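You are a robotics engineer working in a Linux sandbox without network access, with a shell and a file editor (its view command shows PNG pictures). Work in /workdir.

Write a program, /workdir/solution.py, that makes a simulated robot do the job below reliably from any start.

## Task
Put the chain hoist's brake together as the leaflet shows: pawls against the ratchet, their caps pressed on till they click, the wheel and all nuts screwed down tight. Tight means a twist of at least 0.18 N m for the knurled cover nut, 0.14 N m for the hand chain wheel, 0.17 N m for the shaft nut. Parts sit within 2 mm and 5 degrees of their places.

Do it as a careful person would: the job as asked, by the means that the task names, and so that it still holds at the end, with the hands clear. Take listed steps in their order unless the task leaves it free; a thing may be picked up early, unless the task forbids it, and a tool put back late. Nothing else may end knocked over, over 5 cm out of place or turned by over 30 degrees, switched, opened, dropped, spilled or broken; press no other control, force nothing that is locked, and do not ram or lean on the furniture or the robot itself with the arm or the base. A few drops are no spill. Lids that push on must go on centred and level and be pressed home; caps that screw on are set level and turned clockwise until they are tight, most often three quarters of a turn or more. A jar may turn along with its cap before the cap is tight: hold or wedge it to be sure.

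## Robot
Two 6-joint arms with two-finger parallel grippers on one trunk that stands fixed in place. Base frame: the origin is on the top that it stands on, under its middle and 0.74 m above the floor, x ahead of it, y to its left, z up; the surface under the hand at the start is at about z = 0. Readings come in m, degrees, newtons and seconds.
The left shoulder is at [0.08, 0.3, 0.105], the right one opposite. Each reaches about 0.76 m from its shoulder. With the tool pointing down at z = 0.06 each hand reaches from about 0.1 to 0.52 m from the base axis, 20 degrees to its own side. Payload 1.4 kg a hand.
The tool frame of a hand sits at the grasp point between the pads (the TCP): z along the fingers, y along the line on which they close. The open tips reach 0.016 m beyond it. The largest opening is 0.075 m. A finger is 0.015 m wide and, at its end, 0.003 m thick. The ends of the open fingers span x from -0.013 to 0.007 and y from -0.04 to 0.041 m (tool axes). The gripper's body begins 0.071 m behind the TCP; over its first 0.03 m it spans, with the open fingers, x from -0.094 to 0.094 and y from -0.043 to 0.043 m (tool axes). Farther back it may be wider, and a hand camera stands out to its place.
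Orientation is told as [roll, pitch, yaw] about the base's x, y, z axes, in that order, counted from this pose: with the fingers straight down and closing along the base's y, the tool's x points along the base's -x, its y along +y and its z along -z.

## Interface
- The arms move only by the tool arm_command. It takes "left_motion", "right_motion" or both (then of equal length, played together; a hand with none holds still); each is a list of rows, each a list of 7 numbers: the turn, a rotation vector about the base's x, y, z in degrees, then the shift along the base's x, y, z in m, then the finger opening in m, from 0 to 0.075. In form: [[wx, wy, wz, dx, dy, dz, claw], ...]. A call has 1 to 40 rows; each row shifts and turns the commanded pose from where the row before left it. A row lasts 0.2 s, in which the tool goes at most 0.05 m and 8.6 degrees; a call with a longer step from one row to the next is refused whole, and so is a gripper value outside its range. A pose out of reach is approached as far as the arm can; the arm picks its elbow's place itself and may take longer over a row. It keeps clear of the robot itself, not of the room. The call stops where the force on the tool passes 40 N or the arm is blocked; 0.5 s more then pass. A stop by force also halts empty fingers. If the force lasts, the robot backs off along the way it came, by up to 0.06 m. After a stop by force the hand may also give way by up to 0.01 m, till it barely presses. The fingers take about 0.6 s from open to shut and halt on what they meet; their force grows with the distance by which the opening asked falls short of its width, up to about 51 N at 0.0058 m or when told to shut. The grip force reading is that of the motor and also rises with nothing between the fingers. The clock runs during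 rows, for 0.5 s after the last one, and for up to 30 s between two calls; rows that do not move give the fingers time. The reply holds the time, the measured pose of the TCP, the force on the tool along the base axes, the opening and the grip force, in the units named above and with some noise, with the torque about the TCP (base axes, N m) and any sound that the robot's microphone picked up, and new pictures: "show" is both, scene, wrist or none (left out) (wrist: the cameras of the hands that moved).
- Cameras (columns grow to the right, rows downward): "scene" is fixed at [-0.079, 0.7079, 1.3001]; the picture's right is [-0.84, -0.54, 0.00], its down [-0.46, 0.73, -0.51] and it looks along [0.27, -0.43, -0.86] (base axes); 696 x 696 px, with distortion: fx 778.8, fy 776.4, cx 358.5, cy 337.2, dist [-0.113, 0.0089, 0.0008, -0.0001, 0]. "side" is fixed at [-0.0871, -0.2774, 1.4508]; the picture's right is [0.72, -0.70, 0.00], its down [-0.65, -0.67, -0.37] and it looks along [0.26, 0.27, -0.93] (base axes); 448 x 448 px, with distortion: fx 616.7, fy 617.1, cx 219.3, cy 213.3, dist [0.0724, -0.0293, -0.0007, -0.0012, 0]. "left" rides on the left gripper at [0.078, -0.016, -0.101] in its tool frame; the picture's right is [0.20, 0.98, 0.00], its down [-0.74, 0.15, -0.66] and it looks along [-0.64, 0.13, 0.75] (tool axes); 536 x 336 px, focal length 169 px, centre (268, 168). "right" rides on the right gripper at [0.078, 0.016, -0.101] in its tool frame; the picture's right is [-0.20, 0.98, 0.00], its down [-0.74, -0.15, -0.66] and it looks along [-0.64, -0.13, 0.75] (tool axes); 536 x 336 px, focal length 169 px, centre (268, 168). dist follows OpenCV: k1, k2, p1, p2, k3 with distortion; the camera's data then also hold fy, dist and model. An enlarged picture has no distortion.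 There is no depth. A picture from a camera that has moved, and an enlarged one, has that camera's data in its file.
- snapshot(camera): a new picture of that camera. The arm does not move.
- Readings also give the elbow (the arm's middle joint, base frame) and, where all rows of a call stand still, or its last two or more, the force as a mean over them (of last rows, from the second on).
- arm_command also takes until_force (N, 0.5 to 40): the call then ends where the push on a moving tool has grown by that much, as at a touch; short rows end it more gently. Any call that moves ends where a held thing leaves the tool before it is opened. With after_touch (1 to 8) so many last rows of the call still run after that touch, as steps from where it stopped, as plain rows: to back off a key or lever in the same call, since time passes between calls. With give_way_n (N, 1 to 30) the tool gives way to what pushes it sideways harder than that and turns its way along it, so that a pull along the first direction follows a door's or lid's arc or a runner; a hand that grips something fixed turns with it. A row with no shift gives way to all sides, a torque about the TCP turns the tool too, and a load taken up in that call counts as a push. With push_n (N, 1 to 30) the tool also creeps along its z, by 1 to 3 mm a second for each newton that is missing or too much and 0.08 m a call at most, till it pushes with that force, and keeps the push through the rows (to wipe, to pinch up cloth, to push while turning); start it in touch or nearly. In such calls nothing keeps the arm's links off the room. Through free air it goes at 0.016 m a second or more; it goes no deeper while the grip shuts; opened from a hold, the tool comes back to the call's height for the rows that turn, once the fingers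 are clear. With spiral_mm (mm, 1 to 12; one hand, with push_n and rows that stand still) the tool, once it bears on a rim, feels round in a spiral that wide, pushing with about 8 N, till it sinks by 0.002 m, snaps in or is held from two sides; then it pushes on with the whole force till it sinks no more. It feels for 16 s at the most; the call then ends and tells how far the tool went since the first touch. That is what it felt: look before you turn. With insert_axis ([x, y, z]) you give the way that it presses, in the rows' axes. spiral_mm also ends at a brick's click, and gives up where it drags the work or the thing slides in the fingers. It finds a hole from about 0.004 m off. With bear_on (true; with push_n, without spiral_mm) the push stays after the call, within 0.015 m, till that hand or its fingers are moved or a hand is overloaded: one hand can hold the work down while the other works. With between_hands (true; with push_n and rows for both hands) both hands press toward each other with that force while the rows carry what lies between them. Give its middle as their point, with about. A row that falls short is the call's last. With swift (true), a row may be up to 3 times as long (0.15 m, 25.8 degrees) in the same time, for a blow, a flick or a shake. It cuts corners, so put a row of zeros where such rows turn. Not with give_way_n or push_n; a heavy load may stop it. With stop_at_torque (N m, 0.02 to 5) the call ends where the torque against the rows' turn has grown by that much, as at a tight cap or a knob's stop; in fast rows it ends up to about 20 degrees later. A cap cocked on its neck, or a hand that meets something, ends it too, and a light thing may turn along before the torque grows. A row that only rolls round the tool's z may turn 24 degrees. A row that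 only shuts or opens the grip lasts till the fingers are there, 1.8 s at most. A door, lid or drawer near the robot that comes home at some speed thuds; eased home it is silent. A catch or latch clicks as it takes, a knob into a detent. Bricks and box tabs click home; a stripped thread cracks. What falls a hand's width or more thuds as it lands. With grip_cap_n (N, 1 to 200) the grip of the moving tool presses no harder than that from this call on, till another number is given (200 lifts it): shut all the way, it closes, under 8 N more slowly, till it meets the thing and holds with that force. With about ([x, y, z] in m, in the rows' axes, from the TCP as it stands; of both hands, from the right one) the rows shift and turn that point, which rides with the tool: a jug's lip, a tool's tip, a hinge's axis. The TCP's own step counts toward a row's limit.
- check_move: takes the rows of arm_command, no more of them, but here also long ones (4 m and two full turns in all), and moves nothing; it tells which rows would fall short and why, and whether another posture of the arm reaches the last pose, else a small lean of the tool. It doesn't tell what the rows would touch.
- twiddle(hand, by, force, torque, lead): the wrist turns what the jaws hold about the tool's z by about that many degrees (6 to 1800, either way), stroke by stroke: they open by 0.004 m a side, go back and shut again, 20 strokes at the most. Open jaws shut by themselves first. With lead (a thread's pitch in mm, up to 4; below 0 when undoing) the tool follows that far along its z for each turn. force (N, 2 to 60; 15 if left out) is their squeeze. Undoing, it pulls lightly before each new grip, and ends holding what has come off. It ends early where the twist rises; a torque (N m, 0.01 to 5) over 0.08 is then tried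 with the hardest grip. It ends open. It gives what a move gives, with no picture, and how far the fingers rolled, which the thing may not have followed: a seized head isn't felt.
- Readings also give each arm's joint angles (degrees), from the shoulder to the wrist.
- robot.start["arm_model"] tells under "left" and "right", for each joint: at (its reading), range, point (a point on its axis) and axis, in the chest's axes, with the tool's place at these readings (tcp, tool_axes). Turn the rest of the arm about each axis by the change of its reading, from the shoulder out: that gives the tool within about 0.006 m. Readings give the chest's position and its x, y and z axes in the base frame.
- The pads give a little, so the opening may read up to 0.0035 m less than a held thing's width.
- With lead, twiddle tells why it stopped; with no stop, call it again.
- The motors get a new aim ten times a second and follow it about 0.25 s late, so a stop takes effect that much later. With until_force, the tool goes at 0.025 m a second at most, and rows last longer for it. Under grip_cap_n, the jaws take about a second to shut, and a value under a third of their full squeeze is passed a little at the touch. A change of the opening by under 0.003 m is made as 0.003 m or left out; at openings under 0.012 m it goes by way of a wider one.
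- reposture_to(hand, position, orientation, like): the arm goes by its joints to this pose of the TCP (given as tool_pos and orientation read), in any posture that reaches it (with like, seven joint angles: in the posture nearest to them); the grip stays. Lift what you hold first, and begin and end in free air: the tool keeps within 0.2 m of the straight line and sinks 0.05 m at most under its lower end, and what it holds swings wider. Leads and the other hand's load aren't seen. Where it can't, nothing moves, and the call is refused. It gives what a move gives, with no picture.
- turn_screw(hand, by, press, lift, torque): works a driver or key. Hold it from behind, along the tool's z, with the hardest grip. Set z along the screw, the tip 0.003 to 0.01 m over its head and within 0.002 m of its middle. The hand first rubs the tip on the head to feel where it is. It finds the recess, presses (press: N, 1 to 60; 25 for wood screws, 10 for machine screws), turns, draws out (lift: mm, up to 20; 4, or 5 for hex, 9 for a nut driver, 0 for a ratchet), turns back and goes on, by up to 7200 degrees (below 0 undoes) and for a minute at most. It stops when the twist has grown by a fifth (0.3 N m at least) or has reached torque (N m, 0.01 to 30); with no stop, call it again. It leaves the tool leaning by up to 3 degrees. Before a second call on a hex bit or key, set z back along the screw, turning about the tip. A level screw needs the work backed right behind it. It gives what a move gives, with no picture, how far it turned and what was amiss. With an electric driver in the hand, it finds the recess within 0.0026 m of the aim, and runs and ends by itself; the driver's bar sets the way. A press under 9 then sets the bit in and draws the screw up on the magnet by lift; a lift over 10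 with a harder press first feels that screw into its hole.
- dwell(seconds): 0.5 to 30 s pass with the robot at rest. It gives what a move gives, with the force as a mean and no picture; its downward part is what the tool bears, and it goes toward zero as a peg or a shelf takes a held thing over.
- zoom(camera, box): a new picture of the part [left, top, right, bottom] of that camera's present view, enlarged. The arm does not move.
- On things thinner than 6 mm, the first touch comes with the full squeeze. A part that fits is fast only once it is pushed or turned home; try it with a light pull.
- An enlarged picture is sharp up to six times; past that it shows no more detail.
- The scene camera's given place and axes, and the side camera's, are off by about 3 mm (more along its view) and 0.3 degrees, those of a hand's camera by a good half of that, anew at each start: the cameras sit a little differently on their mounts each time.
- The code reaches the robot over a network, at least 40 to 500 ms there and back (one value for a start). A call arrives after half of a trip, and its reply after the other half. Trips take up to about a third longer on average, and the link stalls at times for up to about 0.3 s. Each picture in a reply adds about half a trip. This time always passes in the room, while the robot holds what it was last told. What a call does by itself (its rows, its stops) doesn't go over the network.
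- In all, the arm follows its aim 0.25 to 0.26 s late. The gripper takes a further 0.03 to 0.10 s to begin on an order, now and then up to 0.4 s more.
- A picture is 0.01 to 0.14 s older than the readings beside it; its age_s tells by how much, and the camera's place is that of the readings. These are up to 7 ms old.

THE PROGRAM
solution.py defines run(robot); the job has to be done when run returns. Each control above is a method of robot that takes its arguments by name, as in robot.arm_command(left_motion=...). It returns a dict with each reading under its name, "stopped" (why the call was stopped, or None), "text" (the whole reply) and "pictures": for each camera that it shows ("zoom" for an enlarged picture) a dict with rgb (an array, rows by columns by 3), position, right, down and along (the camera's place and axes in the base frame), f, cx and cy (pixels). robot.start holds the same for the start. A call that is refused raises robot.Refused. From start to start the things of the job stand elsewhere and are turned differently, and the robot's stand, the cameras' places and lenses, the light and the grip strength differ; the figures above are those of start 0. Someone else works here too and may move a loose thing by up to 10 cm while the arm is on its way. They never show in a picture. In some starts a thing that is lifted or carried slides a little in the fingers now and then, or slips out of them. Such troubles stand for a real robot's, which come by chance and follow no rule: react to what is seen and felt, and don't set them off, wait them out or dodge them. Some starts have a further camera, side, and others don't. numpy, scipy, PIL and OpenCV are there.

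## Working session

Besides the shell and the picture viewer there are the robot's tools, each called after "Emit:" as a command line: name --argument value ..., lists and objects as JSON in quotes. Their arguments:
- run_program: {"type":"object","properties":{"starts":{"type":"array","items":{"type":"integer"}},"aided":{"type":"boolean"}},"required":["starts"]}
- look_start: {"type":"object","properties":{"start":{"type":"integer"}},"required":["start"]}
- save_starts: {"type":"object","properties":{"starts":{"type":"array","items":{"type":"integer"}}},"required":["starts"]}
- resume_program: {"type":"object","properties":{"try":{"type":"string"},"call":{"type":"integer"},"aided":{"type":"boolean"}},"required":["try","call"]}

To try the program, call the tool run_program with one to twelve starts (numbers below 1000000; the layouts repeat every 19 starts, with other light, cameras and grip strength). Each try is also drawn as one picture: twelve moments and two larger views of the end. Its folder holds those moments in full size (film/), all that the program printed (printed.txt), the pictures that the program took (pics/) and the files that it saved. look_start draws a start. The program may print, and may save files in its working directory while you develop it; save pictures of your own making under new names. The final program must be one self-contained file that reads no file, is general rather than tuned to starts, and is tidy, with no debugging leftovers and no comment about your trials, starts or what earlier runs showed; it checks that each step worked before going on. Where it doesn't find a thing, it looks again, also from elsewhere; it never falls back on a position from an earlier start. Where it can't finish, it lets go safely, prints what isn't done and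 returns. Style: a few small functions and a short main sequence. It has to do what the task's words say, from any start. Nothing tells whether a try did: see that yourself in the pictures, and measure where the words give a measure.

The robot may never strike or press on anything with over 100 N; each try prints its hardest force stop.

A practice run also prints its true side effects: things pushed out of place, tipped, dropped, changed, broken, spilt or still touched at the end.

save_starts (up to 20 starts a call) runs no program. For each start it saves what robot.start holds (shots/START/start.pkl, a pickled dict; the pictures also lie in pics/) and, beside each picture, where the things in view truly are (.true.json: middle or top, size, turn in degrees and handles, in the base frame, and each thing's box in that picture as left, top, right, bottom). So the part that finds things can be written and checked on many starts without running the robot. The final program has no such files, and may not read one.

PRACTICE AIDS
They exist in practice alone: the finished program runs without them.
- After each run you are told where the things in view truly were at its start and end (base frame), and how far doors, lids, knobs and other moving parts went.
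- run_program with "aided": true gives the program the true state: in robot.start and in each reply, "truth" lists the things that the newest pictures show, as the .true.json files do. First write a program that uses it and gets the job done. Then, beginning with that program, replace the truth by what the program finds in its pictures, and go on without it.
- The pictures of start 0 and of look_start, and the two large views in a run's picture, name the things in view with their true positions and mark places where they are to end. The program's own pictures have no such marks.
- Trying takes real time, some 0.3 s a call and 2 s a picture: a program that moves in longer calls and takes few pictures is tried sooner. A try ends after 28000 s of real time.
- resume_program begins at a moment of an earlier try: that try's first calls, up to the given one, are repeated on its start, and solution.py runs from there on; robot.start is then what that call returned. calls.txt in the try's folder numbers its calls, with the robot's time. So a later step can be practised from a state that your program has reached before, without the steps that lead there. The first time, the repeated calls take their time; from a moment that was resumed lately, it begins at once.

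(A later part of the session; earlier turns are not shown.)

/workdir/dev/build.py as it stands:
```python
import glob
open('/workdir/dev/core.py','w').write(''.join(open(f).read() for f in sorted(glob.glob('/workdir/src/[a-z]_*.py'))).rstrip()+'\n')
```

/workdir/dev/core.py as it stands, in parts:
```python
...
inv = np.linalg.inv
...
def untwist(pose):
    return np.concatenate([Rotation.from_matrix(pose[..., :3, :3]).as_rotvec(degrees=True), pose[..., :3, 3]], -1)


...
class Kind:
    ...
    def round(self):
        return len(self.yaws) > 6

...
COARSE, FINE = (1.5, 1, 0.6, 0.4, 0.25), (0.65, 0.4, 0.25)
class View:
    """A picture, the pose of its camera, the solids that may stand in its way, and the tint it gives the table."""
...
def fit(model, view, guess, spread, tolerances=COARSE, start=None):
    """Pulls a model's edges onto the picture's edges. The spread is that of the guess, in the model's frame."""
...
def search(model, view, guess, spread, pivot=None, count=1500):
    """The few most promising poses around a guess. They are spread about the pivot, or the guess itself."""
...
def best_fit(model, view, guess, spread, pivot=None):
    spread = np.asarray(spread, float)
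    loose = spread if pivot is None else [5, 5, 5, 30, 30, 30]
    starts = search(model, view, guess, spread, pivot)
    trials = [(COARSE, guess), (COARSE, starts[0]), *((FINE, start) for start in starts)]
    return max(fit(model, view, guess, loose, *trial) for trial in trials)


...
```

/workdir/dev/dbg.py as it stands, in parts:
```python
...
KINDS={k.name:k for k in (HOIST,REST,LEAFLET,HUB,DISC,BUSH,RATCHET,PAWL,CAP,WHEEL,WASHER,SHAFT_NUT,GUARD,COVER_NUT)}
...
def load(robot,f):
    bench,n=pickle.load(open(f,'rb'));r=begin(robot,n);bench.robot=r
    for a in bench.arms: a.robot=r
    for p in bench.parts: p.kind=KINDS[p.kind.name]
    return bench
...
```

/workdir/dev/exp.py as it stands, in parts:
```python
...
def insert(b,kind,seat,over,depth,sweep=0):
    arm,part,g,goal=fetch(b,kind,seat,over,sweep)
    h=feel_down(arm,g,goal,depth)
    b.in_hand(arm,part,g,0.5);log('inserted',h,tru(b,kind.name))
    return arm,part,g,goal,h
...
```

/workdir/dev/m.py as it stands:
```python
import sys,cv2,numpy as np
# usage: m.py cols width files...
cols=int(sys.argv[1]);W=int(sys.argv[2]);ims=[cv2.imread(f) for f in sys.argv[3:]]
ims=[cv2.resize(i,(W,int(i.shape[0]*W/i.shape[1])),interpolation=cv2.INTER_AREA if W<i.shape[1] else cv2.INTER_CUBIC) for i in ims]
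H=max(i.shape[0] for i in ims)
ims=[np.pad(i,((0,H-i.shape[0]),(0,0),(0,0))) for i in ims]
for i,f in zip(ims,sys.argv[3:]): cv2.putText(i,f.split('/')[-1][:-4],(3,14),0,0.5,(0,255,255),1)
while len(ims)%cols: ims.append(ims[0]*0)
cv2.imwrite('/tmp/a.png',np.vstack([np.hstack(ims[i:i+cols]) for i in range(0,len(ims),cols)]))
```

```bash
cd /workdir; awk '$1>=195 && $1<=365' runs/050_start391/dev.txt | grep -v -E ' (exact|gauge) ' | cut -c1-170; ls runs/050_start391/tr | awk -F_ '$1>=240 && $1<=330' | grep jpg | tr '\n' ' '
```

```text
195 248.1 creep [ 0.33  0.39 -0.77] [3.1, -1.4, 6.1]
200 251.2 sight left 0.73 [-0.05  0.19 -0.24  0.56  0.6  -0.55] [360.26  50.34  93.45]
200 251.2 SEAT 0.73 [-0.05  0.19 -0.28  0.56  0.6  -0.55]
200 251.2 DONE bronze bush
201 251.2 FETCH ratchet ring left 1.7 tilt 25 sweep 0
203 255.4 sight left 0.68 [ 0.2  -0.28  0.57 -1.82  7.45  2.09] [407.4  289.24  23.09]
211 264.0 sight left 0.68 [ 0.15 -0.17  0.53 -1.51 -0.42  0.59] [407.25 290.7   21.59]
217 271.7 grip left w 56.6 None
219 272.9 held left 0.69 [ 0.27 -0.29  0.43 -0.31 -0.19 -0.26] [407.43 291.05  47.13]
221 277.4 held left 0.73 [ -0.11   0.07 -14.32  -0.17  -0.17   0.12] [361.87  55.1  167.84]
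231 285.4 aligned [-0.07  0.26  0.26 -0.46  0.05 65.81] left w 56.6 None
232 287.0 creep [ 0.05  1.26 54.93] [3.2, -2.4, 1.3]
233 288.2 creep [-1.   -0.47 44.53] [3.5, -2.5, 0.9]
234 289.5 creep [-0.56 -0.38 34.83] [3.6, -1.3, 1.1]
235 290.7 creep [ 0.22 -0.46 26.46] [4.0, -2.7, 1.3]
236 292.2 creep [ 0.03 -0.34 16.71] [-1.4, 0.4, -2.5]
237 293.0 creep [ 0.2   0.06 14.28] [0.8, -1.0, 1.8]
238 293.8 creep [ 0.1  -0.01 11.27] [1.0, -0.8, 1.0]
239 294.6 creep [1.45 0.52 7.69] [-3.6, 3.6, -3.4]
240 295.6 creep [1.28 0.29 4.69] [2.0, -1.3, 4.6]
241 296.6 creep [1.46 0.66 3.21] [1.0, -0.9, 8.0]
242 297.4 creep [1.34 0.37 2.72] [0.8, 0.5, 8.8]
243 314.2 spiral [ 2.43 -0.03  0.63  2.11  0.27  0.39] left w 56.6 None
244 315.2 relaxed [ 2.57 -0.07  0.56  2.12  0.42  1.11] left w 56.6 stopped in row 2 (left hand): the force on the tool changed by as much
249 318.3 sight left 0.68 [-0.59  3.39 14.58  0.91 -0.03  2.53] [360.64  50.05  96.53]
249 318.3 SEAT 0.68 [-0.61  3.39 15.23  0.91 -0.02  2.53]
253 332.4 sight right 0.68 [ 0.64  3.57 14.78  1.87 -0.2   2.6 ] [360.79  49.06  96.6 ]
253 332.4 SEAT 0.68 [ 0.16  3.65 30.01  1.86  0.3   2.6 ]
253 332.4 TROUBLE the ratchet ring does not sit right ratchet ring
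261 348.9 sight left 0.69 [ 1.91  3.31 30.17  0.89 -0.31  2.72] [360.83  50.    96.72]
261 348.9 SEAT 0.69 [ 1.02  3.82 60.21  0.92  0.17  2.72]
262 348.9 REGRIP ratchet ring left 1.7 tilt 25
280 366.5 grip left w 55.9 None
281 366.5 held left 0.67 [ 2.62  2.77 -4.91  0.26  0.38 -0.51] [360.46  50.39  96.21]
282 368.0 creep [-0.34 -0.46  1.04] [-0.8, 0.6, 5.0]
283 368.8 creep [-0.31 -0.45  0.85] [1.0, -1.8, 8.4]
288 371.9 sight left 0.69 [ 2.68  1.27 10.05  0.06 -0.86  2.03] [360.32  50.24  96.03]
288 371.9 SEAT 0.69 [ 2.67  1.28 10.63  0.06 -0.86  2.03]
292 386.5 sight right 0.66 [ 3.37  1.07 -0.2  -0.01 -1.01  3.39] [360.32  50.06  97.39]
292 386.5 SEAT 0.66 [ 3.26  1.38 10.46  0.18 -1.    3.39]
292 386.5 TROUBLE the ratchet ring does not sit right ratchet ring
300 404.8 sight left 0.69 [ 2.99  0.96  0.37  0.7  -1.59  3.17] [360.65  49.21  97.17]
300 404.8 SEAT 0.69 [ 2.89  1.23 10.86  0.98 -1.44  3.17]
301 404.8 REGRIP ratchet ring left 2.0 tilt 25
317 425.0 grip left w 55.7 None
318 425.0 held left 0.66 [ 3.07  1.04 -0.17  0.1   0.22 -1.28] [360.69  50.96  95.89]
319 426.5 creep [-0.55  0.18  0.9 ] [-3.2, 3.8, 0.6]
324 429.6 sight left 0.68 [ 2.52  0.84 -0.03 -0.1   0.02  1.68] [360.74  51.    95.68]
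324 429.6 SEAT 0.68 [  2.63   0.42 -19.02  -0.09   0.05   1.68]
324 429.6 DONE ratchet ring
325 429.6 FETCH friction disc left 2.5 tilt 25 sweep 0
327 435.0 sight left 0.87 [ 0.13 -0.14  0.49 -2.96  5.35  0.34] [392.56 378.17  21.34]
331 438.4 sight left 0.88 [ 0.06 -0.12  0.19 -0.09 -0.63 -0.13] [392.02 378.36  20.87]
335 443.7 grip left w 49.2 None
337 444.9 held left 0.8 [-1.    0.33  0.86 -1.9   2.26  0.26] [394.   381.29  47.69]
339 450.1 held left 0.91 [ 0.2   0.21  0.75 -0.43  0.39 -0.36] [362.58  55.44 164.79]
342 452.5 aligned [-0.52 -0.46 -0.46  0.44  0.38 59.26] left w 49.2 None
343 454.1 creep [ 0.96  0.35 50.29] [2.9, -2.0, 2.3]
344 455.3 creep [ 0.68  0.53 40.08] [2.7, -1.0, 1.8]
345 456.6 creep [ 1.25  0.17 30.76] [3.5, -2.5, 2.3]
346 457.9 creep [ 0.35  0.91 21.17] [2.4, -1.7, 1.8]
347 459.1 creep [ 0.78  0.23 10.95] [2.6, -1.8, 1.5]
348 459.9 creep [0.1  1.02 8.66] [2.6, -3.1, 2.8]
349 460.7 creep [ 0.96 -0.05  4.44] [2.0, -1.9, 2.1]
350 461.9 creep [-0.5   1.58  2.61] [1.7, -1.9, 3.7]
351 463.0 creep [-0.82  1.95  2.15] [0.5, -1.4, 5.8]
352 480.2 spiral [ 2.86  2.29 -0.09 -1.03  2.57  1.63] left w 49.2 None
353 481.0 relaxed [ 3.34  2.66 -0.07 -2.11  3.97  3.02] left w 49.2 stopped in row 1 (left hand): the force on the tool changed by as much
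358 484.1 sight left 0.82 [-1.45 -0.37  0.27  0.31  0.    0.91] [360.51  50.89 100.91]
358 484.1 SEAT 0.82 [-1.45 -0.37  0.27  0.31  0.    0.91]
358 484.1 DONE friction disc
360 496.8 RELAY pawl right 5.1 [211.19  19.99]
362 502.4 sight right 0.81 [-0.05  0.15 -0.6   4.52  9.06  0.47] [245.95 -77.68   0.47]
0248_exact.jpg 0248_gauge.jpg 0249_sight.jpg 0252_exact.jpg 0252_gauge.jpg 0253_TROUBLE_w.jpg 0253_sight.jpg 0255_TROUBLE_s.jpg 0260_exact.jpg 0260_gauge.jpg 0261_sight.jpg 0264_exact.jpg 0264_gauge.jpg 0272_exact.jpg 0272_gauge.jpg 0281_held.jpg 0287_exact.jpg 0287_gauge.jpg 0288_sight.jpg 0291_exact.jpg 0291_gauge.jpg 0292_TROUBLE_w.jpg 0292_sight.jpg 0294_TROUBLE_s.jpg 0299_exact.jpg 0299_gauge.jpg 0300_sight.jpg 0303_exact.jpg 0303_gauge.jpg 0307_exact.jpg 0307_gauge.jpg 0318_held.jpg 0323_exact.jpg 0323_gauge.jpg 0324_sight.jpg 0327_sight.jpg 
```

```bash
cd /workdir; cd runs/050_start391/tr; python3 /workdir/dev/m.py 2 800 0249_sight.jpg 0253_sight.jpg 0261_sight.jpg 0292_sight.jpg 0300_sight.jpg 0324_sight.jpg
```

```text
(no output)
```

View /tmp/a.png

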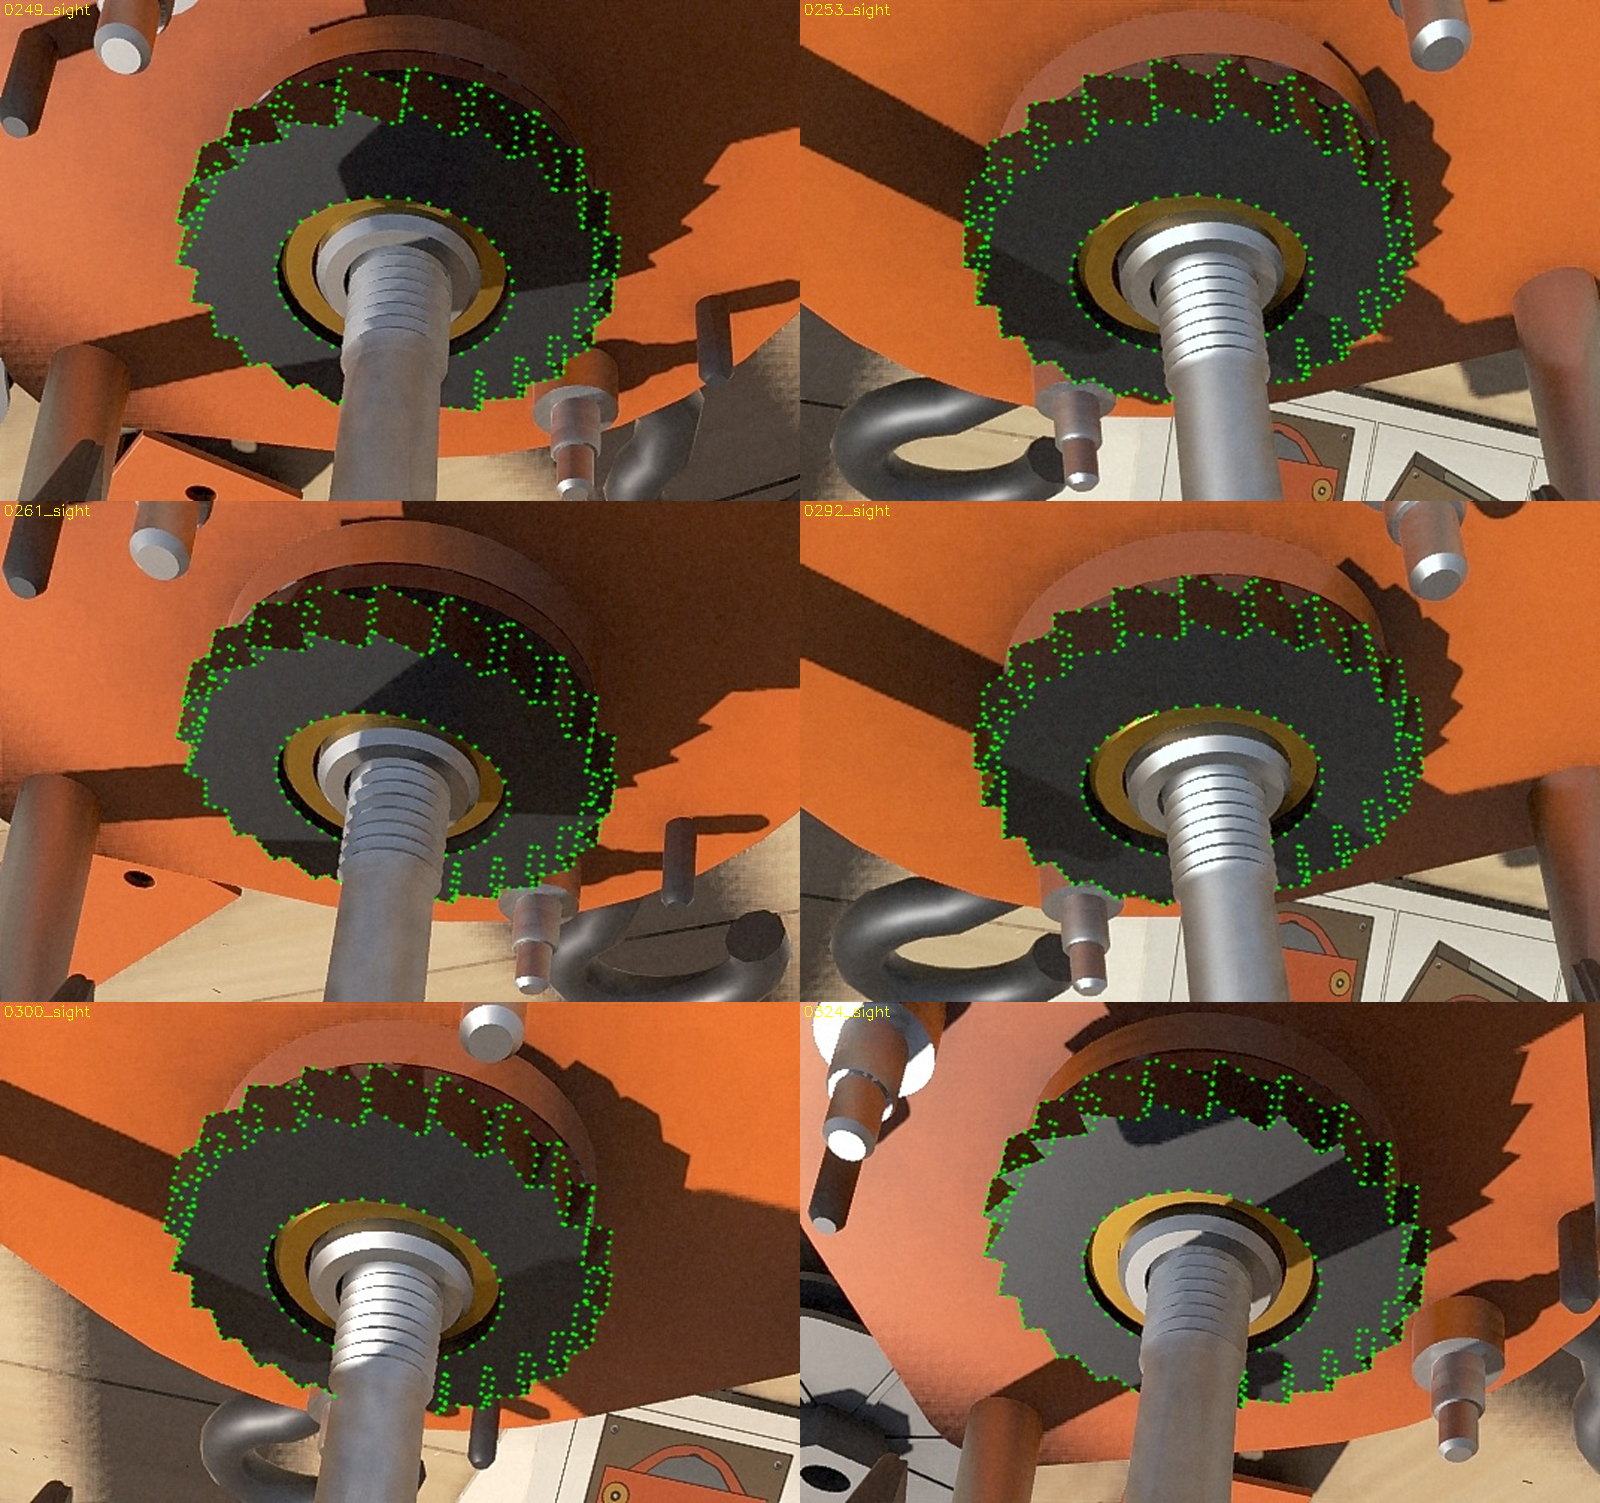

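```bash
cd /workdir; awk '$1>=375 && $1<=620' runs/043_start151/dev.txt | grep -v -E ' (exact|gauge) ' | cut -c1-150; cd runs/043_start151/tr; python3 /workdir/dev/m.py 2 800 0423_sight.jpg 0434_sight.jpg 0455_sight.jpg 0487_sight.jpg 0507_sight.jpg 0561_sight.jpg
```

```text
375 416.4 creep [-0.49  0.01  3.47] [0.1, -0.8, 1.2]
376 417.3 creep [-0.24 -0.06  0.75] [1.7, -0.9, 3.1]
377 418.3 creep [-0.46 -0.01  0.17] [-0.8, -0.3, 6.6]
382 421.2 sight left 0.66 [-0.04  0.14 -0.04 -0.3   0.22  0.49] [348.98 203.38  94.49]
382 421.2 SEAT 0.66 [-0.04  0.14  0.1  -0.3   0.22  0.49]
383 421.2 DONE ratchet ring [([0.362, 0.205, 0.097], 175.0, 0, [0.094, 0.1])]
384 421.2 FETCH friction disc left 2.8 tilt 30 sweep 0
386 425.6 sight left 0.76 [ 0.07  0.13 -0.16  1.44 -0.79 -0.4 ] [541.08 483.46  20.6 ]
392 431.1 sight left 0.82 [ 0.01  0.15  0.03 -0.59 -0.9   0.48] [541.14 484.39  21.48]
396 436.4 grip left w 50.8 None
398 437.6 held left 0.76 [ 0.25  0.26 -0.04 -0.54  0.22  0.78] [542.51 485.75  47.34]
400 442.2 held left 0.48 [-0.48  2.96 -0.76  1.8   0.48 -0.38] [348.   209.35 165.26]
409 449.5 aligned [ 0.03  0.04  0.06 -0.56  0.36 59.97] left w 50.8 None
410 451.0 creep [-0.53  0.32 49.18] [3.4, -0.1, 2.2]
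411 452.2 creep [ 0.32  0.39 38.59] [3.7, -1.0, 0.7]
412 453.3 creep [ 0.93  0.45 29.09] [3.1, -0.5, 1.9]
413 454.5 creep [ 0.52  0.35 19.47] [2.3, -1.2, 1.1]
414 455.7 creep [1.22 0.62 8.22] [3.1, -0.6, 1.3]
415 456.6 creep [-0.05  0.41  5.82] [2.1, 0.1, 1.8]
416 457.6 creep [-0.94  0.26  3.12] [-0.6, -0.3, 1.2]
417 458.5 creep [-2.54 -0.1   1.75] [1.4, -1.9, 7.3]
418 459.3 creep [-2.49 -0.25  1.33] [-0.5, 0.3, 9.6]
423 462.2 sight left 0.44 [ 0.23 -2.01 -0.14 -0.81 -0.57  3.81] [349.67 203.8  103.81]
423 462.2 SEAT 0.44 [ 0.24 -2.01 -0.04 -0.81 -0.57  3.81]
426 467.4 sight left 0.25 [-0.85  0.49 -0.75 -0.37 -0.16  2.3 ] [349.1  203.61 102.3 ]
426 467.4 SEAT 0.25 [-0.85  0.49 -0.8  -0.37 -0.16  2.3 ]
427 467.4 TROUBLE the friction disc does not sit right friction disc [([0.365, 0.204, 0.104], 155.0, 5, [0.1, 0.107]), ([0.361, 0.205, 0.093], 138.0, 
434 473.5 sight left 0.81 [ 0.74 -4.54 -0.39 -3.76 -1.16  3.09] [352.59 203.06 103.09]
434 473.5 SEAT 0.81 [ 0.74 -4.54 -0.44 -3.76 -1.16  3.09]
435 473.5 REGRIP friction disc left 2.3 tilt 25
447 487.0 grip left w 49.2 None
448 487.0 held left 0.44 [ 0.26 -0.96  0.95 -1.98  0.4   0.25] [350.37 203.04 103.34]
449 488.5 creep [-1.71 -0.5   1.93] [0.1, -0.5, 9.4]
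450 489.2 creep [-1.63 -0.48  1.63] [-1.7, -0.3, 11.6]
455 492.3 sight left 0.48 [ 0.61 -1.84  1.68 -0.84  0.    3.66] [349.46 203.26 103.66]
455 492.3 SEAT 0.48 [ 0.77 -1.78 11.41 -0.83 -0.14  3.66]
458 496.1 sight left 0.29 [-0.75  0.31 -1.2  -0.26 -0.39  3.09] [349.1  203.88 103.09]
458 496.1 SEAT 0.29 [-0.78  0.23 10.19 -0.18 -0.44  3.09]
459 496.1 TROUBLE the friction disc does not sit right friction disc [([0.365, 0.205, 0.104], 157.0, 5, [0.099, 0.108]), ([0.361, 0.205, 0.093], 138.0
466 501.9 sight left 0.47 [ 0.15 -1.39 -2.76 -1.71 -0.09  2.77] [350.3  203.02 102.77]
466 501.9 SEAT 0.47 [ 0.29 -1.37  8.64 -1.66 -0.43  2.77]
467 501.9 REGRIP friction disc left 2.4 tilt 20
479 514.3 grip left w 49.2 None
480 514.3 held left 0.48 [ 0.19 -1.38  0.84 -2.11  0.31  1.03] [350.28 201.82 103.8 ]
481 515.5 creep [-2.04  0.97  2.48] [0.8, -1.1, 8.7]
482 516.3 creep [-2.04  0.97  1.91] [-0.5, -0.1, 9.8]
487 519.2 sight left 0.4 [ 0.24 -1.11  0.66 -0.8   0.59  4.  ] [349.15 202.74 104.  ]
487 519.2 SEAT 0.40 [ 0.23 -1.11 -0.71 -0.78  0.61  4.  ]
490 522.9 sight left 0.22 [ 0.27 -0.17 -3.07  0.15  0.07 -1.06] [348.53 203.63  98.94]
490 522.9 SEAT 0.22 [ 0.27 -0.17 -3.79  0.15  0.07 -1.06]
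491 522.9 TROUBLE the friction disc does not sit right friction disc [([0.365, 0.203, 0.104], 149.0, 5, [0.1, 0.107]), ([0.361, 0.205, 0.093], 138.0, 
498 528.9 sight left 0.45 [ 2.04  0.51 -2.94 -3.29  0.17  3.61] [351.59 202.03 103.61]
498 528.9 SEAT 0.45 [ 2.04  0.5  -3.65 -3.29  0.21  3.61]
499 528.9 REGRIP friction disc left 2.4 tilt 25
500 528.9 TROUBLE there is no free path for the left arm friction disc [([0.365, 0.203, 0.104], 149.0, 5, [0.1, 0.107]), ([0.361, 0.205, 0.093], 138.0
507 536.5 sight left 0.83 [-0.07 -4.4  -1.76 -4.51 -0.07  2.09] [352.68 201.5  102.09]
507 536.5 SEAT 0.83 [ -0.98  -4.33 -25.39  -4.16   1.75   2.09]
508 536.5 REGRIP friction disc left 2.5 tilt 25
520 548.6 grip left w 49.2 None
521 548.6 held left 0.45 [-1.3  -2.86  0.38 -0.91  0.21  1.23] [349.4  202.84 103.32]
522 549.9 creep [-1.33 -0.33  2.6 ] [-0.5, -0.4, 8.7]
523 566.6 spiral [-1.06 -1.59 24.31 -1.77  0.34  2.53] left w 49.2 None
526 569.8 held left 0.76 [ 1.88 -2.09 -0.42 -1.55 -1.99 -0.07] [348.81 207.05 166.52]
535 577.5 aligned [-0.01 -0.09 -0.2  -1.38 -0.92 60.11] left w 49.2 None
536 579.0 creep [ 0.18  0.52 50.42] [1.5, 1.5, 1.0]
537 580.2 creep [ 0.03  1.1  41.02] [3.2, 0.4, 1.0]
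538 581.3 creep [ 0.52  1.48 30.43] [2.2, -0.9, 2.3]
539 582.5 creep [-0.4   0.71 20.46] [0.2, -0.1, 2.4]
540 583.7 creep [-0.29 -0.1  11.9 ] [-0.9, -0.8, 1.8]
541 584.4 creep [0.14 0.23 8.3 ] [0.0, -0.3, 2.1]
542 585.2 creep [0.54 0.55 5.17] [0.2, 0.2, 1.5]
543 586.1 creep [-0.59 -0.36  3.5 ] [0.3, -1.1, 6.3]
544 586.9 creep [-0.66 -0.42  3.14] [-0.9, -0.4, 10.8]
545 603.7 spiral [-0.46  4.43 -0.68  4.92 -2.72  1.12] left w 49.2 None
550 607.2 sight left 0.28 [-1.17  0.07 -2.6   0.53 -0.61  1.94] [348.9  204.41 101.94]
550 607.2 SEAT 0.28 [-1.17  0.07 -3.15  0.53 -0.61  1.94]
553 610.9 sight left 0.3 [-0.07  0.42 -2.05  0.15 -0.14 -0.87] [348.74 203.83  99.13]
553 610.9 SEAT 0.30 [-0.07  0.42 -2.61  0.14 -0.14 -0.87]
554 610.9 TROUBLE the friction disc does not sit right friction disc [([0.361, 0.209, 0.104], 121.0, 5, [0.099, 0.108]), ([0.361, 0.205, 0.093], 133.0
561 616.9 sight left 0.83 [ 2.89  3.78 -3.14  2.93 -2.66  2.37] [349.26 207.54 102.37]
561 616.9 SEAT 0.83 [ 2.91  3.77 -3.7   2.9  -2.69  2.37]
562 616.9 REGRIP friction disc left 3.0 tilt 35
572 628.2 grip left w 50.2 None
573 628.2 held left 0.82 [-0.7   3.59  0.4   1.31  0.79 -0.74] [347.2  204.08 101.63]
574 629.6 creep [-0.4  -0.25  0.95] [1.9, 0.1, 4.9]
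579 632.7 sight left 0.85 [ 0.14 -0.17  2.02 -0.51  0.19  0.49] [348.8  203.09 100.49]
579 632.7 SEAT 0.85 [ 0.13 -0.18 -1.45 -0.5   0.22  0.49]
580 632.7 DONE friction disc [([0.361, 0.204, 0.102], 124.0, 0, [0.1, 0.103]), ([0.361, 0.204, 0.093], 133.0, 0, [0.091, 0.094])]
581 632.7 FETCH pawl left 4.3 tilt 20 sweep 0
583 638.5 sight left 0.78 [-0.08  0.11 -0.44  1.97  0.45 -0.07] [184.3  252.41  -0.07]
587 642.0 sight left 0.78 [-0.04  0.06  0.67 -0.68  0.07  0.49] [184.76 252.94   0.49]
593 648.4 grip left w 15.2 None
595 649.5 held left 0.73 [ 0.11  0.67 -2.65  0.44  0.08  0.54] [185.4  251.82  28.15]
597 656.7 held left 0.84 [ 0.22  0.02 -0.17 -0.15  0.02  0.1 ] [382.84 167.79 120.1 ]
606 663.2 aligned [ 0.14 -0.1   0.08  1.54 -0.49 18.36] left w 15.2 None
607 664.7 creep [ 1.22  0.23 14.78] [3.4, -1.5, 1.3]
608 665.6 creep [ 0.98  0.18 10.59] [4.8, -2.1, 1.5]
609 666.8 creep [ 0.36 -0.54  7.59] [3.0, -1.3, 1.2]
610 667.8 creep [ 0.19 -0.1   4.11] [3.1, -2.1, 0.9]
611 668.7 creep [ 0.39 -0.51  1.4 ] [1.6, -1.7, 1.1]
612 669.7 creep [ 0.25 -0.19 -0.2 ] [3.5, -2.3, 3.4]
614 670.5 held left 0.76 [-0.66 -0.12 -1.2   0.33 -0.08 -0.28] [382.46 170.33  93.5 ]
615 672.1 swung [-1.4  -0.52  5.28  0.4  -0.21  0.91]
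620 675.0 sight left 0.74 [-2.68  6.27  0.11  0.29  0.08  0.96] [381.89 170.47  93.96]
620 675.0 SEAT 0.74 [-2.96  6.14  5.27  0.28  0.1   0.96]
```

View /tmp/a.png

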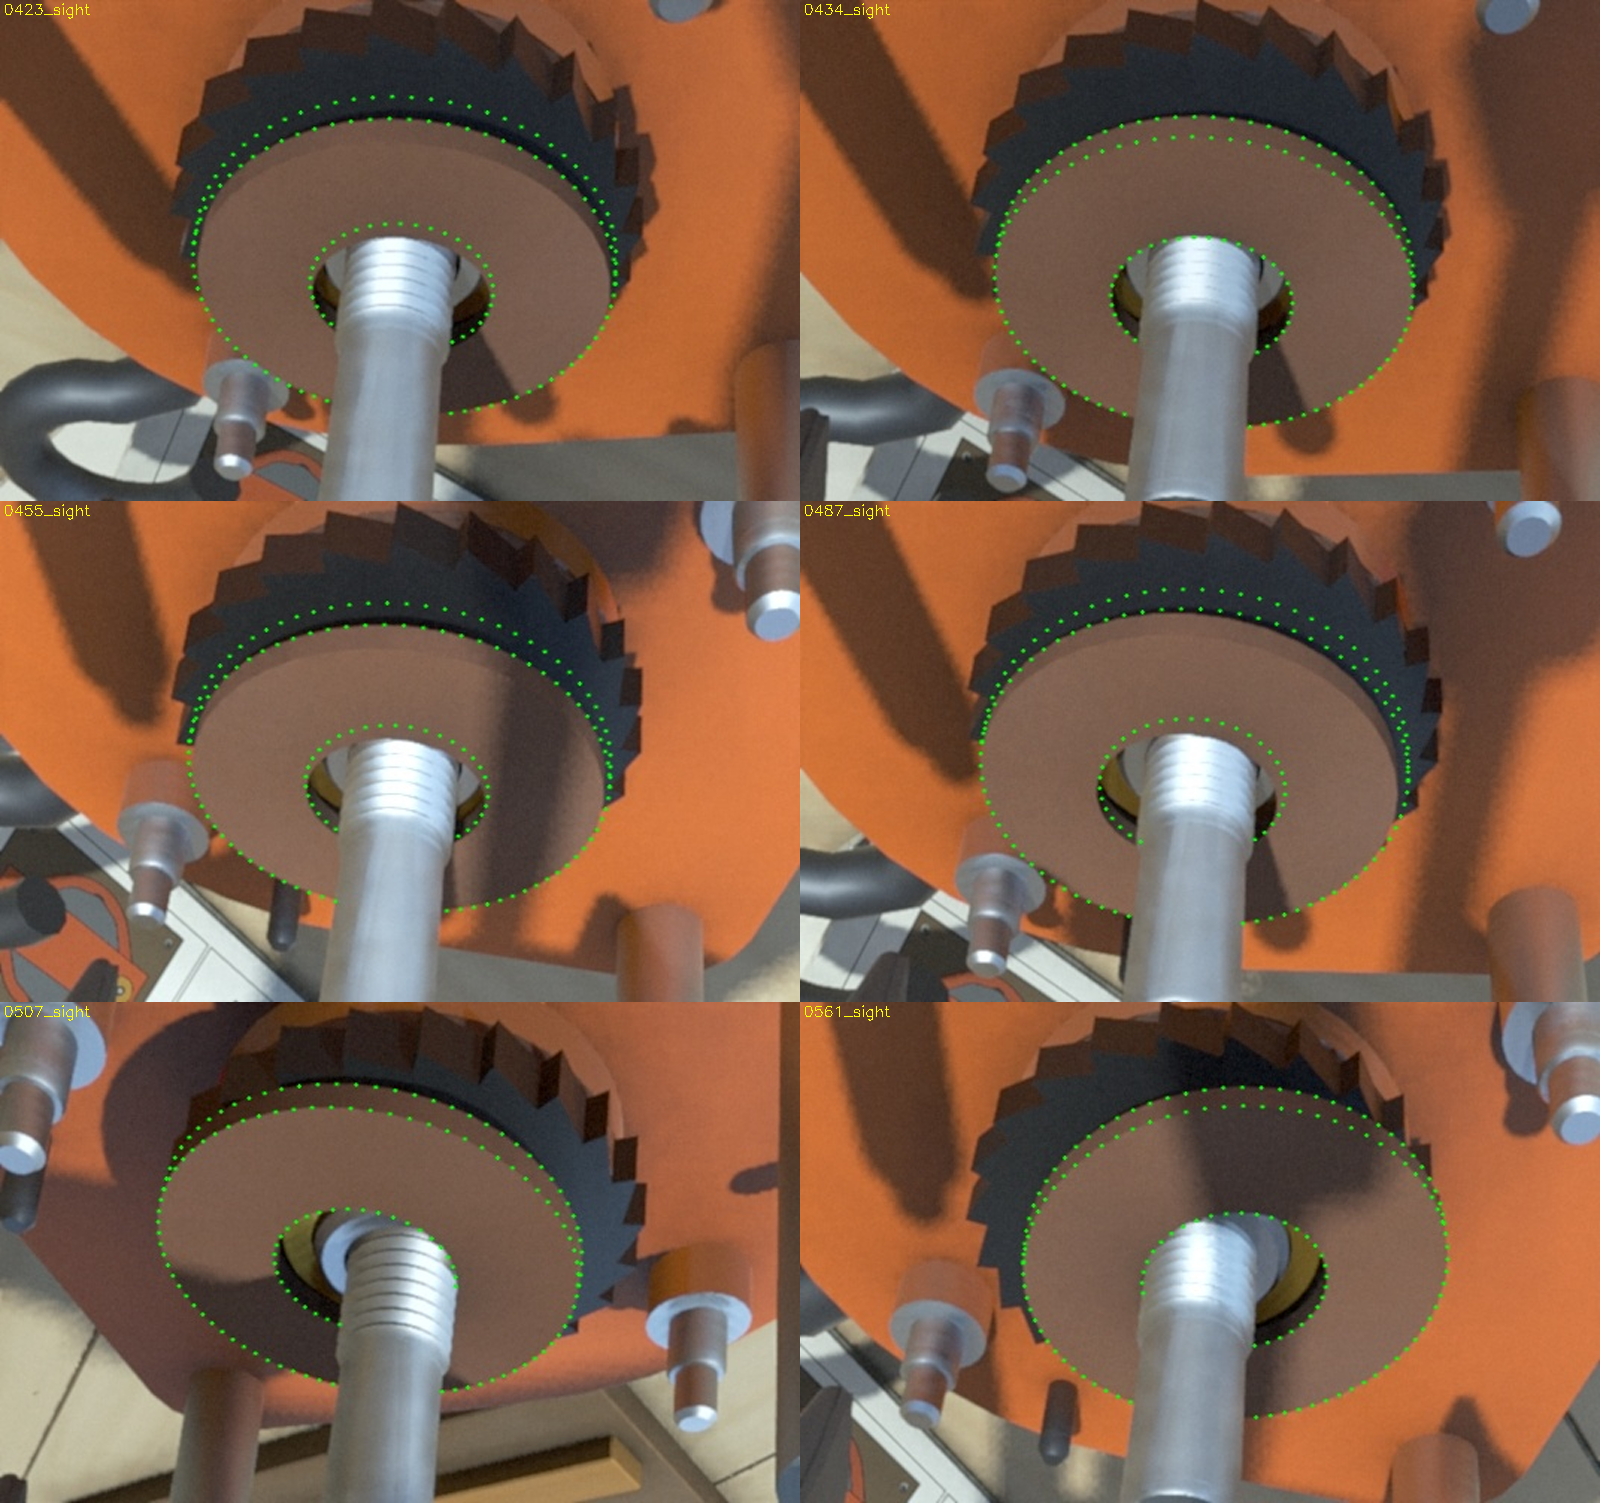

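```bash
cd /workdir; python3 dev/build.py; cat > /tmp/locks.py <<'EOF'
import sys,glob,pickle,time,os
sys.path.insert(0,'/workdir/dev')
from dbg import *
import dbg
def kind_of(model):
    for k in dbg.KINDS.values():
        if len(k.model)==len(model) and all(hasattr(a,'corners') and a.corners.shape==b.corners.shape and np.allclose(a.corners,b.corners,atol=0.3) and abs(a.top-b.top)<0.5 for a,b in zip(k.model,model)): return k
part=int(sys.argv[1]);out=[]
fs=sorted(glob.glob('/workdir/runs/04[34]_*/tr/*_held.pkl')+glob.glob('/workdir/runs/050_*/tr/*_held.pkl')+glob.glob('/workdir/runs/04[34]_*/tr/*_sight.pkl')+glob.glob('/workdir/runs/050_*/tr/*_sight.pkl'))
tabs={}
for f in fs[part::2]:
    what,(pic,pose,scr),model,found,guess,mot,side,tool=pickle.load(open(f,'rb'))
    k=kind_of(model)
    if k is None: continue
    if what=='sight' and guess[2,3]<70: continue
    v=View(pic,pose,scr,np.zeros(2))
    t=time.time()
    base=fit(k.model,v,found.pose,[.01]*6,FINE[-1:])
    w=best_fit(k.model,v,guess,[5,5,8,3.5,3.5,3.5])
    out.append((f,what,k.name,found.score,base.score,w.score,untwist(inv(guess)@found.pose),untwist(inv(guess)@w.pose),time.time()-t))
pickle.dump(out,open(f'/tmp/locks{part}.pkl','wb'))
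EOF
export OMP_NUM_THREADS=1; ls runs/04[34]_*/tr/*_held.pkl runs/050_*/tr/*_held.pkl | wc -l; (timeout 560 python3 /tmp/locks.py 0 & timeout 560 python3 /tmp/locks.py 1; wait); ls -la /tmp/locks*.pkl
```

```text
1082
-rw-r--r-- 1 agent agent 234308 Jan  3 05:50 /tmp/locks0.pkl
-rw-r--r-- 1 agent agent 235204 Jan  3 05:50 /tmp/locks1.pkl
```

```bash
cd /workdir; cat > /tmp/lk2.py <<'EOF'
import pickle,numpy as np,collections
np.set_printoptions(precision=1,suppress=True,linewidth=170)
R=pickle.load(open('/tmp/locks0.pkl','rb'))+pickle.load(open('/tmp/locks1.pkl','rb'))
D=collections.defaultdict(list)
for r in R: D[r[2],r[1]].append(r)
for k,v in sorted(D.items()):
    b=np.array([r[4] for r in v]);w=np.array([r[5] for r in v])
    print(k,len(v),'base',*np.percentile(b,[0,5,50,95]).round(2),'gain',*np.percentile(w-b,[5,50,95,100]).round(2),'t',round(np.mean([r[-1] for r in v]),2))
print()
for k,v in sorted(D.items()):
    for r in v:
        if r[5]-r[4]>0.06: print(k[0],k[1],r[0].split('/')[3],r[0].split('/')[-1][:4],round(r[3],2),round(r[4],2),round(r[5],2),r[7]-r[6])
EOF
python3 /tmp/lk2.py
```

```text
('brake hub', 'held') 66 base 0.72 0.74 0.79 0.84 gain -0.0 0.0 0.01 0.01 t 0.21
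('brake hub', 'sight') 31 base 0.74 0.75 0.8 0.84 gain -0.0 0.0 0.01 0.02 t 0.24
('bronze bush', 'held') 60 base 0.68 0.71 0.79 0.84 gain -0.0 0.0 0.01 0.01 t 0.14
('bronze bush', 'sight') 30 base 0.58 0.6 0.66 0.72 gain -0.01 0.0 0.01 0.02 t 0.14
('check washer', 'held') 80 base 0.35 0.54 0.82 0.87 gain -0.0 0.0 0.01 0.07 t 0.14
('check washer', 'sight') 34 base 0.31 0.39 0.79 0.84 gain -0.0 0.01 0.02 0.04 t 0.13
('friction disc', 'held') 126 base 0.44 0.7 0.81 0.88 gain -0.0 0.01 0.02 0.32 t 0.18
('friction disc', 'sight') 76 base 0.23 0.28 0.82 0.87 gain 0.0 0.01 0.54 0.61 t 0.18
('hand chain wheel', 'held') 68 base 0.62 0.63 0.68 0.71 gain -0.0 0.0 0.01 0.01 t 0.32
('hand chain wheel', 'sight') 47 base 0.6 0.62 0.68 0.72 gain -0.0 0.0 0.01 0.01 t 0.29
('knurled cover nut', 'held') 137 base 0.79 0.8 0.84 0.88 gain -0.0 0.0 0.01 0.02 t 0.16
('knurled cover nut', 'sight') 62 base 0.71 0.73 0.78 0.82 gain 0.01 0.03 0.07 0.09 t 0.15
('pawl', 'held') 236 base 0.0 0.69 0.8 0.87 gain -0.0 0.0 0.02 0.04 t 0.15
('pawl', 'sight') 140 base 0.0 0.66 0.75 0.82 gain -0.0 0.01 0.04 0.28 t 0.16
('pawl cap', 'held') 123 base 0.0 0.74 0.82 0.87 gain -0.0 0.01 0.02 0.09 t 0.12
('pawl cap', 'sight') 60 base 0.67 0.7 0.76 0.81 gain 0.01 0.02 0.04 0.05 t 0.13
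('ratchet ring', 'held') 66 base 0.57 0.58 0.63 0.68 gain -0.0 0.0 0.01 0.02 t 0.25
('ratchet ring', 'sight') 42 base 0.46 0.63 0.68 0.7 gain -0.0 0.0 0.02 0.19 t 0.26
('shaft nut', 'held') 60 base 0.79 0.82 0.87 0.92 gain -0.0 0.0 0.01 0.01 t 0.16
('shaft nut', 'sight') 29 base 0.73 0.76 0.82 0.87 gain -0.0 0.01 0.02 0.03 t 0.16
('wheel guard', 'held') 60 base 0.58 0.61 0.72 0.82 gain -0.0 0.0 0.01 0.21 t 0.26
('wheel guard', 'sight') 30 base 0.65 0.67 0.78 0.84 gain -0.0 0.01 0.03 0.08 t 0.21

check washer held 043_start148 0683 0.35 0.35 0.42 [-0.5  5.8 -0.6  1.1  0.5 -0.3]
friction disc held 043_start151 0521 0.45 0.45 0.75 [ 2.  -2.2 -0.5 -1.6 -2.  -0.2]
friction disc held 043_start151 0400 0.48 0.48 0.69 [ 0.3 -3.   0.7 -1.9 -0.5  0.3]
friction disc held 043_start151 0448 0.44 0.44 0.76 [ 1.3 -3.1  0.1 -1.5 -1.2  0.1]
friction disc held 043_start151 0480 0.48 0.48 0.73 [ 0.9 -2.9  1.2 -1.7 -0.8 -0.1]
friction disc sight 043_start147 0422 0.29 0.27 0.82 [-4.1 -2.1  4.  -1.6  4.3  1. ]
friction disc sight 043_start151 0423 0.44 0.44 0.82 [ 0.4 -2.4  0.3 -3.  -0.6 -1.5]
friction disc sight 043_start151 0455 0.48 0.48 0.82 [ 1.2 -2.2 -0.2 -2.7 -1.4 -1.4]
friction disc sight 043_start151 0466 0.47 0.48 0.81 [ 1.5 -2.6  3.6 -2.1 -1.3 -0.5]
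friction disc sight 043_start151 0487 0.4 0.4 0.81 [-0.5 -3.3  1.4 -3.3 -0.6 -1.6]
friction disc sight 043_start151 0498 0.45 0.45 0.81 [-2.3 -4.9  2.6 -0.9 -0.2 -0.8]
friction disc sight 043_start151 0550 0.28 0.26 0.85 [ 4.1  3.6  2.2  2.6 -2.2  0.3]
friction disc sight 043_start147 0418 0.4 0.4 0.85 [-3.3  0.1  1.1 -1.9  3.1 -1.3]
friction disc sight 043_start151 0426 0.25 0.25 0.84 [ 1.4 -4.8  0.6 -3.6 -1.5  0.1]
friction disc sight 043_start151 0458 0.29 0.3 0.83 [ 2.3 -4.3  1.5 -3.4 -1.4 -0.4]
friction disc sight 043_start151 0490 0.22 0.23 0.84 [-0.6 -4.2  4.5 -4.6  0.2  3.3]
friction disc sight 043_start151 0553 0.3 0.29 0.83 [ 3.   3.4 -0.6  3.3 -3.2  3.3]
knurled cover nut sight 044_start195 0964 0.77 0.76 0.83 [ 0.4  0.5  0.1 -1.4  0.9  0.9]
knurled cover nut sight 050_start396 1053 0.74 0.74 0.81 [ 0.3  0.6  0.4 -1.9  0.8  1.1]
knurled cover nut sight 043_start145 1036 0.71 0.71 0.79 [ 0.7  0.1  0.1 -0.2  2.   1.1]
knurled cover nut sight 043_start149 0981 0.74 0.73 0.81 [-0.4 -0.6  1.1  1.5 -1.4  1.1]
knurled cover nut sight 044_start192 0903 0.73 0.72 0.82 [ 0.5  0.3  0.2 -1.2  1.2  1.1]
knurled cover nut sight 044_start201 0936 0.74 0.73 0.8 [ 0.6 -0.   0.3  0.3  1.5  1. ]
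knurled cover nut sight 050_start392 0937 0.76 0.76 0.83 [-0.6  0.2 -0.3 -0.4 -1.7  1. ]
pawl sight 043_start150 0373 0.42 0.42 0.7 [-6.1 -0.9 -0.5 -0.6 -0.3  2.5]
pawl sight 050_start395 0363 0.55 0.53 0.69 [-1.5 -1.2 -6.8 -2.8 -0.5  3.1]
pawl cap held 050_start396 0463 0.72 0.73 0.82 [-0.1  0.1  0.  -0.7 -0.9  0.7]
ratchet ring sight 043_start147 0311 0.46 0.46 0.64 [-1.  -2.9 -0.1  0.1 -0.  -1.4]
wheel guard held 043_start150 0951 0.59 0.6 0.81 [ 0.9 -1.5 -1.2  0.3  1.6 -2.2]
wheel guard held 043_start151 1187 0.63 0.63 0.78 [ 0.3 -0.2  0.  -1.4  0.  -0.1]
wheel guard sight 044_start191 0880 0.65 0.65 0.73 [-0.1  0.2 -0.1  2.4 -0.1 -0.3]
```

```bash
cd /workdir; cat > /tmp/seats2.py <<'EOF'
import glob,re,numpy as np,collections
D=collections.defaultdict(list)
for f in sorted(glob.glob('/workdir/runs/0[45]*/dev.txt')):
    L=open(f).read().splitlines();last=None
    for i,l in enumerate(L):
        if ' SEAT ' in l: last=[float(l.split()[3])]+[float(x) for x in re.search(r'\[(.*?)\]',l)[1].split()]
        m=re.search(r'DONE ([a-z ]+)',l)
        if m and last: D[m[1].strip()].append(last)
for k,v in D.items():
    a=np.array(v);p=[0,10,50,90,97,100]
    print(f'{k:18}',len(v),'z',np.percentile(a[:,6],p).round(1),'xy',np.percentile(np.hypot(a[:,4],a[:,5]),p[2:]).round(1),'tilt',np.percentile(np.hypot(a[:,1],a[:,2]),p[2:]).round(1))
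EOF
python3 /tmp/seats2.py; ls runs/054_start489/pics | head -5; ls runs/054_start489/pics | wc -l; awk 'NR>=200 && NR<=330' runs/054_start489/calls.txt | awk '{printf "%s:%s ", $1, substr($4,1,3)}'
```

```text
brake hub          41 z [-0.6 -0.3 -0.   0.1  0.2  0.2] xy [0.2 0.4 0.5 0.5] tilt [0.2 0.3 0.3 0.4]
friction disc      82 z [-0.9 -0.1  0.4  0.6  0.8  1.4] xy [0.3 0.7 0.9 1.2] tilt [0.1 0.3 0.4 1.5]
bronze bush        41 z [-1.2 -0.6  0.   0.6  0.8  1. ] xy [0.4 0.6 0.7 0.8] tilt [0.2 0.3 0.3 0.3]
ratchet ring       41 z [-1.2  0.4  0.6  0.9  1.5  1.7] xy [0.4 0.8 0.9 1.2] tilt [0.2 0.4 1.5 2.7]
pawl               158 z [-0.4  0.1  0.4  0.8  1.   1.4] xy [0.2 0.5 0.6 0.8] tilt [3.  6.7 6.9 7.9]
pawl cap           78 z [-0.6 -0.1  0.2  0.4  0.4  0.6] xy [0.1 0.2 0.3 0.3] tilt [0.4 0.6 0.6 0.7]
hand chain wheel   36 z [-0.5 -0.3 -0.1  0.   0.1  0.2] xy [0.5 0.6 0.7 0.7] tilt [0.2 0.3 0.3 0.3]
check washer       36 z [-0.9 -0.8 -0.3 -0.1 -0.1 -0. ] xy [0.4 0.6 0.7 0.7] tilt [0.2 0.3 0.3 0.4]
shaft nut          34 z [-1.1 -0.7 -0.4 -0.2 -0.1  0.2] xy [0.3 0.3 0.5 0.6] tilt [0.3 0.4 0.4 0.5]
wheel guard        34 z [-1.1 -0.7 -0.1  0.3  0.4  0.9] xy [0.6 1.2 1.3 1.3] tilt [0.3 0.5 0.8 1.2]
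knurled cover nut  68 z [-0.6 -0.2  0.1  0.4  0.8  0.8] xy [0.3 0.4 0.5 0.6] tilt [0.3 0.5 0.5 0.7]
000_left.json
000_left.png
000_right.json
000_right.png
000_scene.json
364
200:zoo 201:arm 202:arm 203:zoo 204:arm 205:arm 206:arm 207:arm 208:arm 209:arm 210:zoo 211:arm 212:arm 213:arm 214:arm 215:arm 216:arm 217:arm 218:arm 219:arm 220:arm 221:arm 222:arm 223:arm 224:arm 225:arm 226:zoo 227:zoo 228:che 229:arm 230:zoo 231:arm 232:arm 233:arm 234:arm 235:arm 236:zoo 237:arm 238:arm 239:arm 240:arm 241:arm 242:arm 243:arm 244:arm 245:arm 246:zoo 247:arm 248:zoo 249:arm 250:arm 251:arm 252:arm 253:arm 254:arm 255:zoo 256:arm 257:arm 258:zoo 259:arm 260:arm 261:arm 262:arm 263:arm 264:arm 265:arm 266:arm 267:arm 268:arm 269:arm 270:arm 271:arm 272:arm 273:zoo 274:zoo 275:arm 276:che 277:arm 278:zoo 279:arm 280:arm 281:arm 282:arm 283:arm 284:zoo 285:arm 286:arm 287:arm 288:arm 289:arm 290:arm 291:arm 292:zoo 293:arm 294:zoo 295:arm 296:arm 297:arm 298:arm 299:arm 300:arm 301:arm 302:arm 303:zoo 304:arm 305:arm 306:zoo 307:arm 308:arm 309:arm 310:arm 311:arm 312:arm 313:arm 314:arm 315:arm 316:arm 317:arm 318:arm 319:zoo 320:zoo 321:arm 322:che 323:che 324:arm 325:zoo 326:arm 327:arm 328:arm 329:zoo 330:arm 
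```

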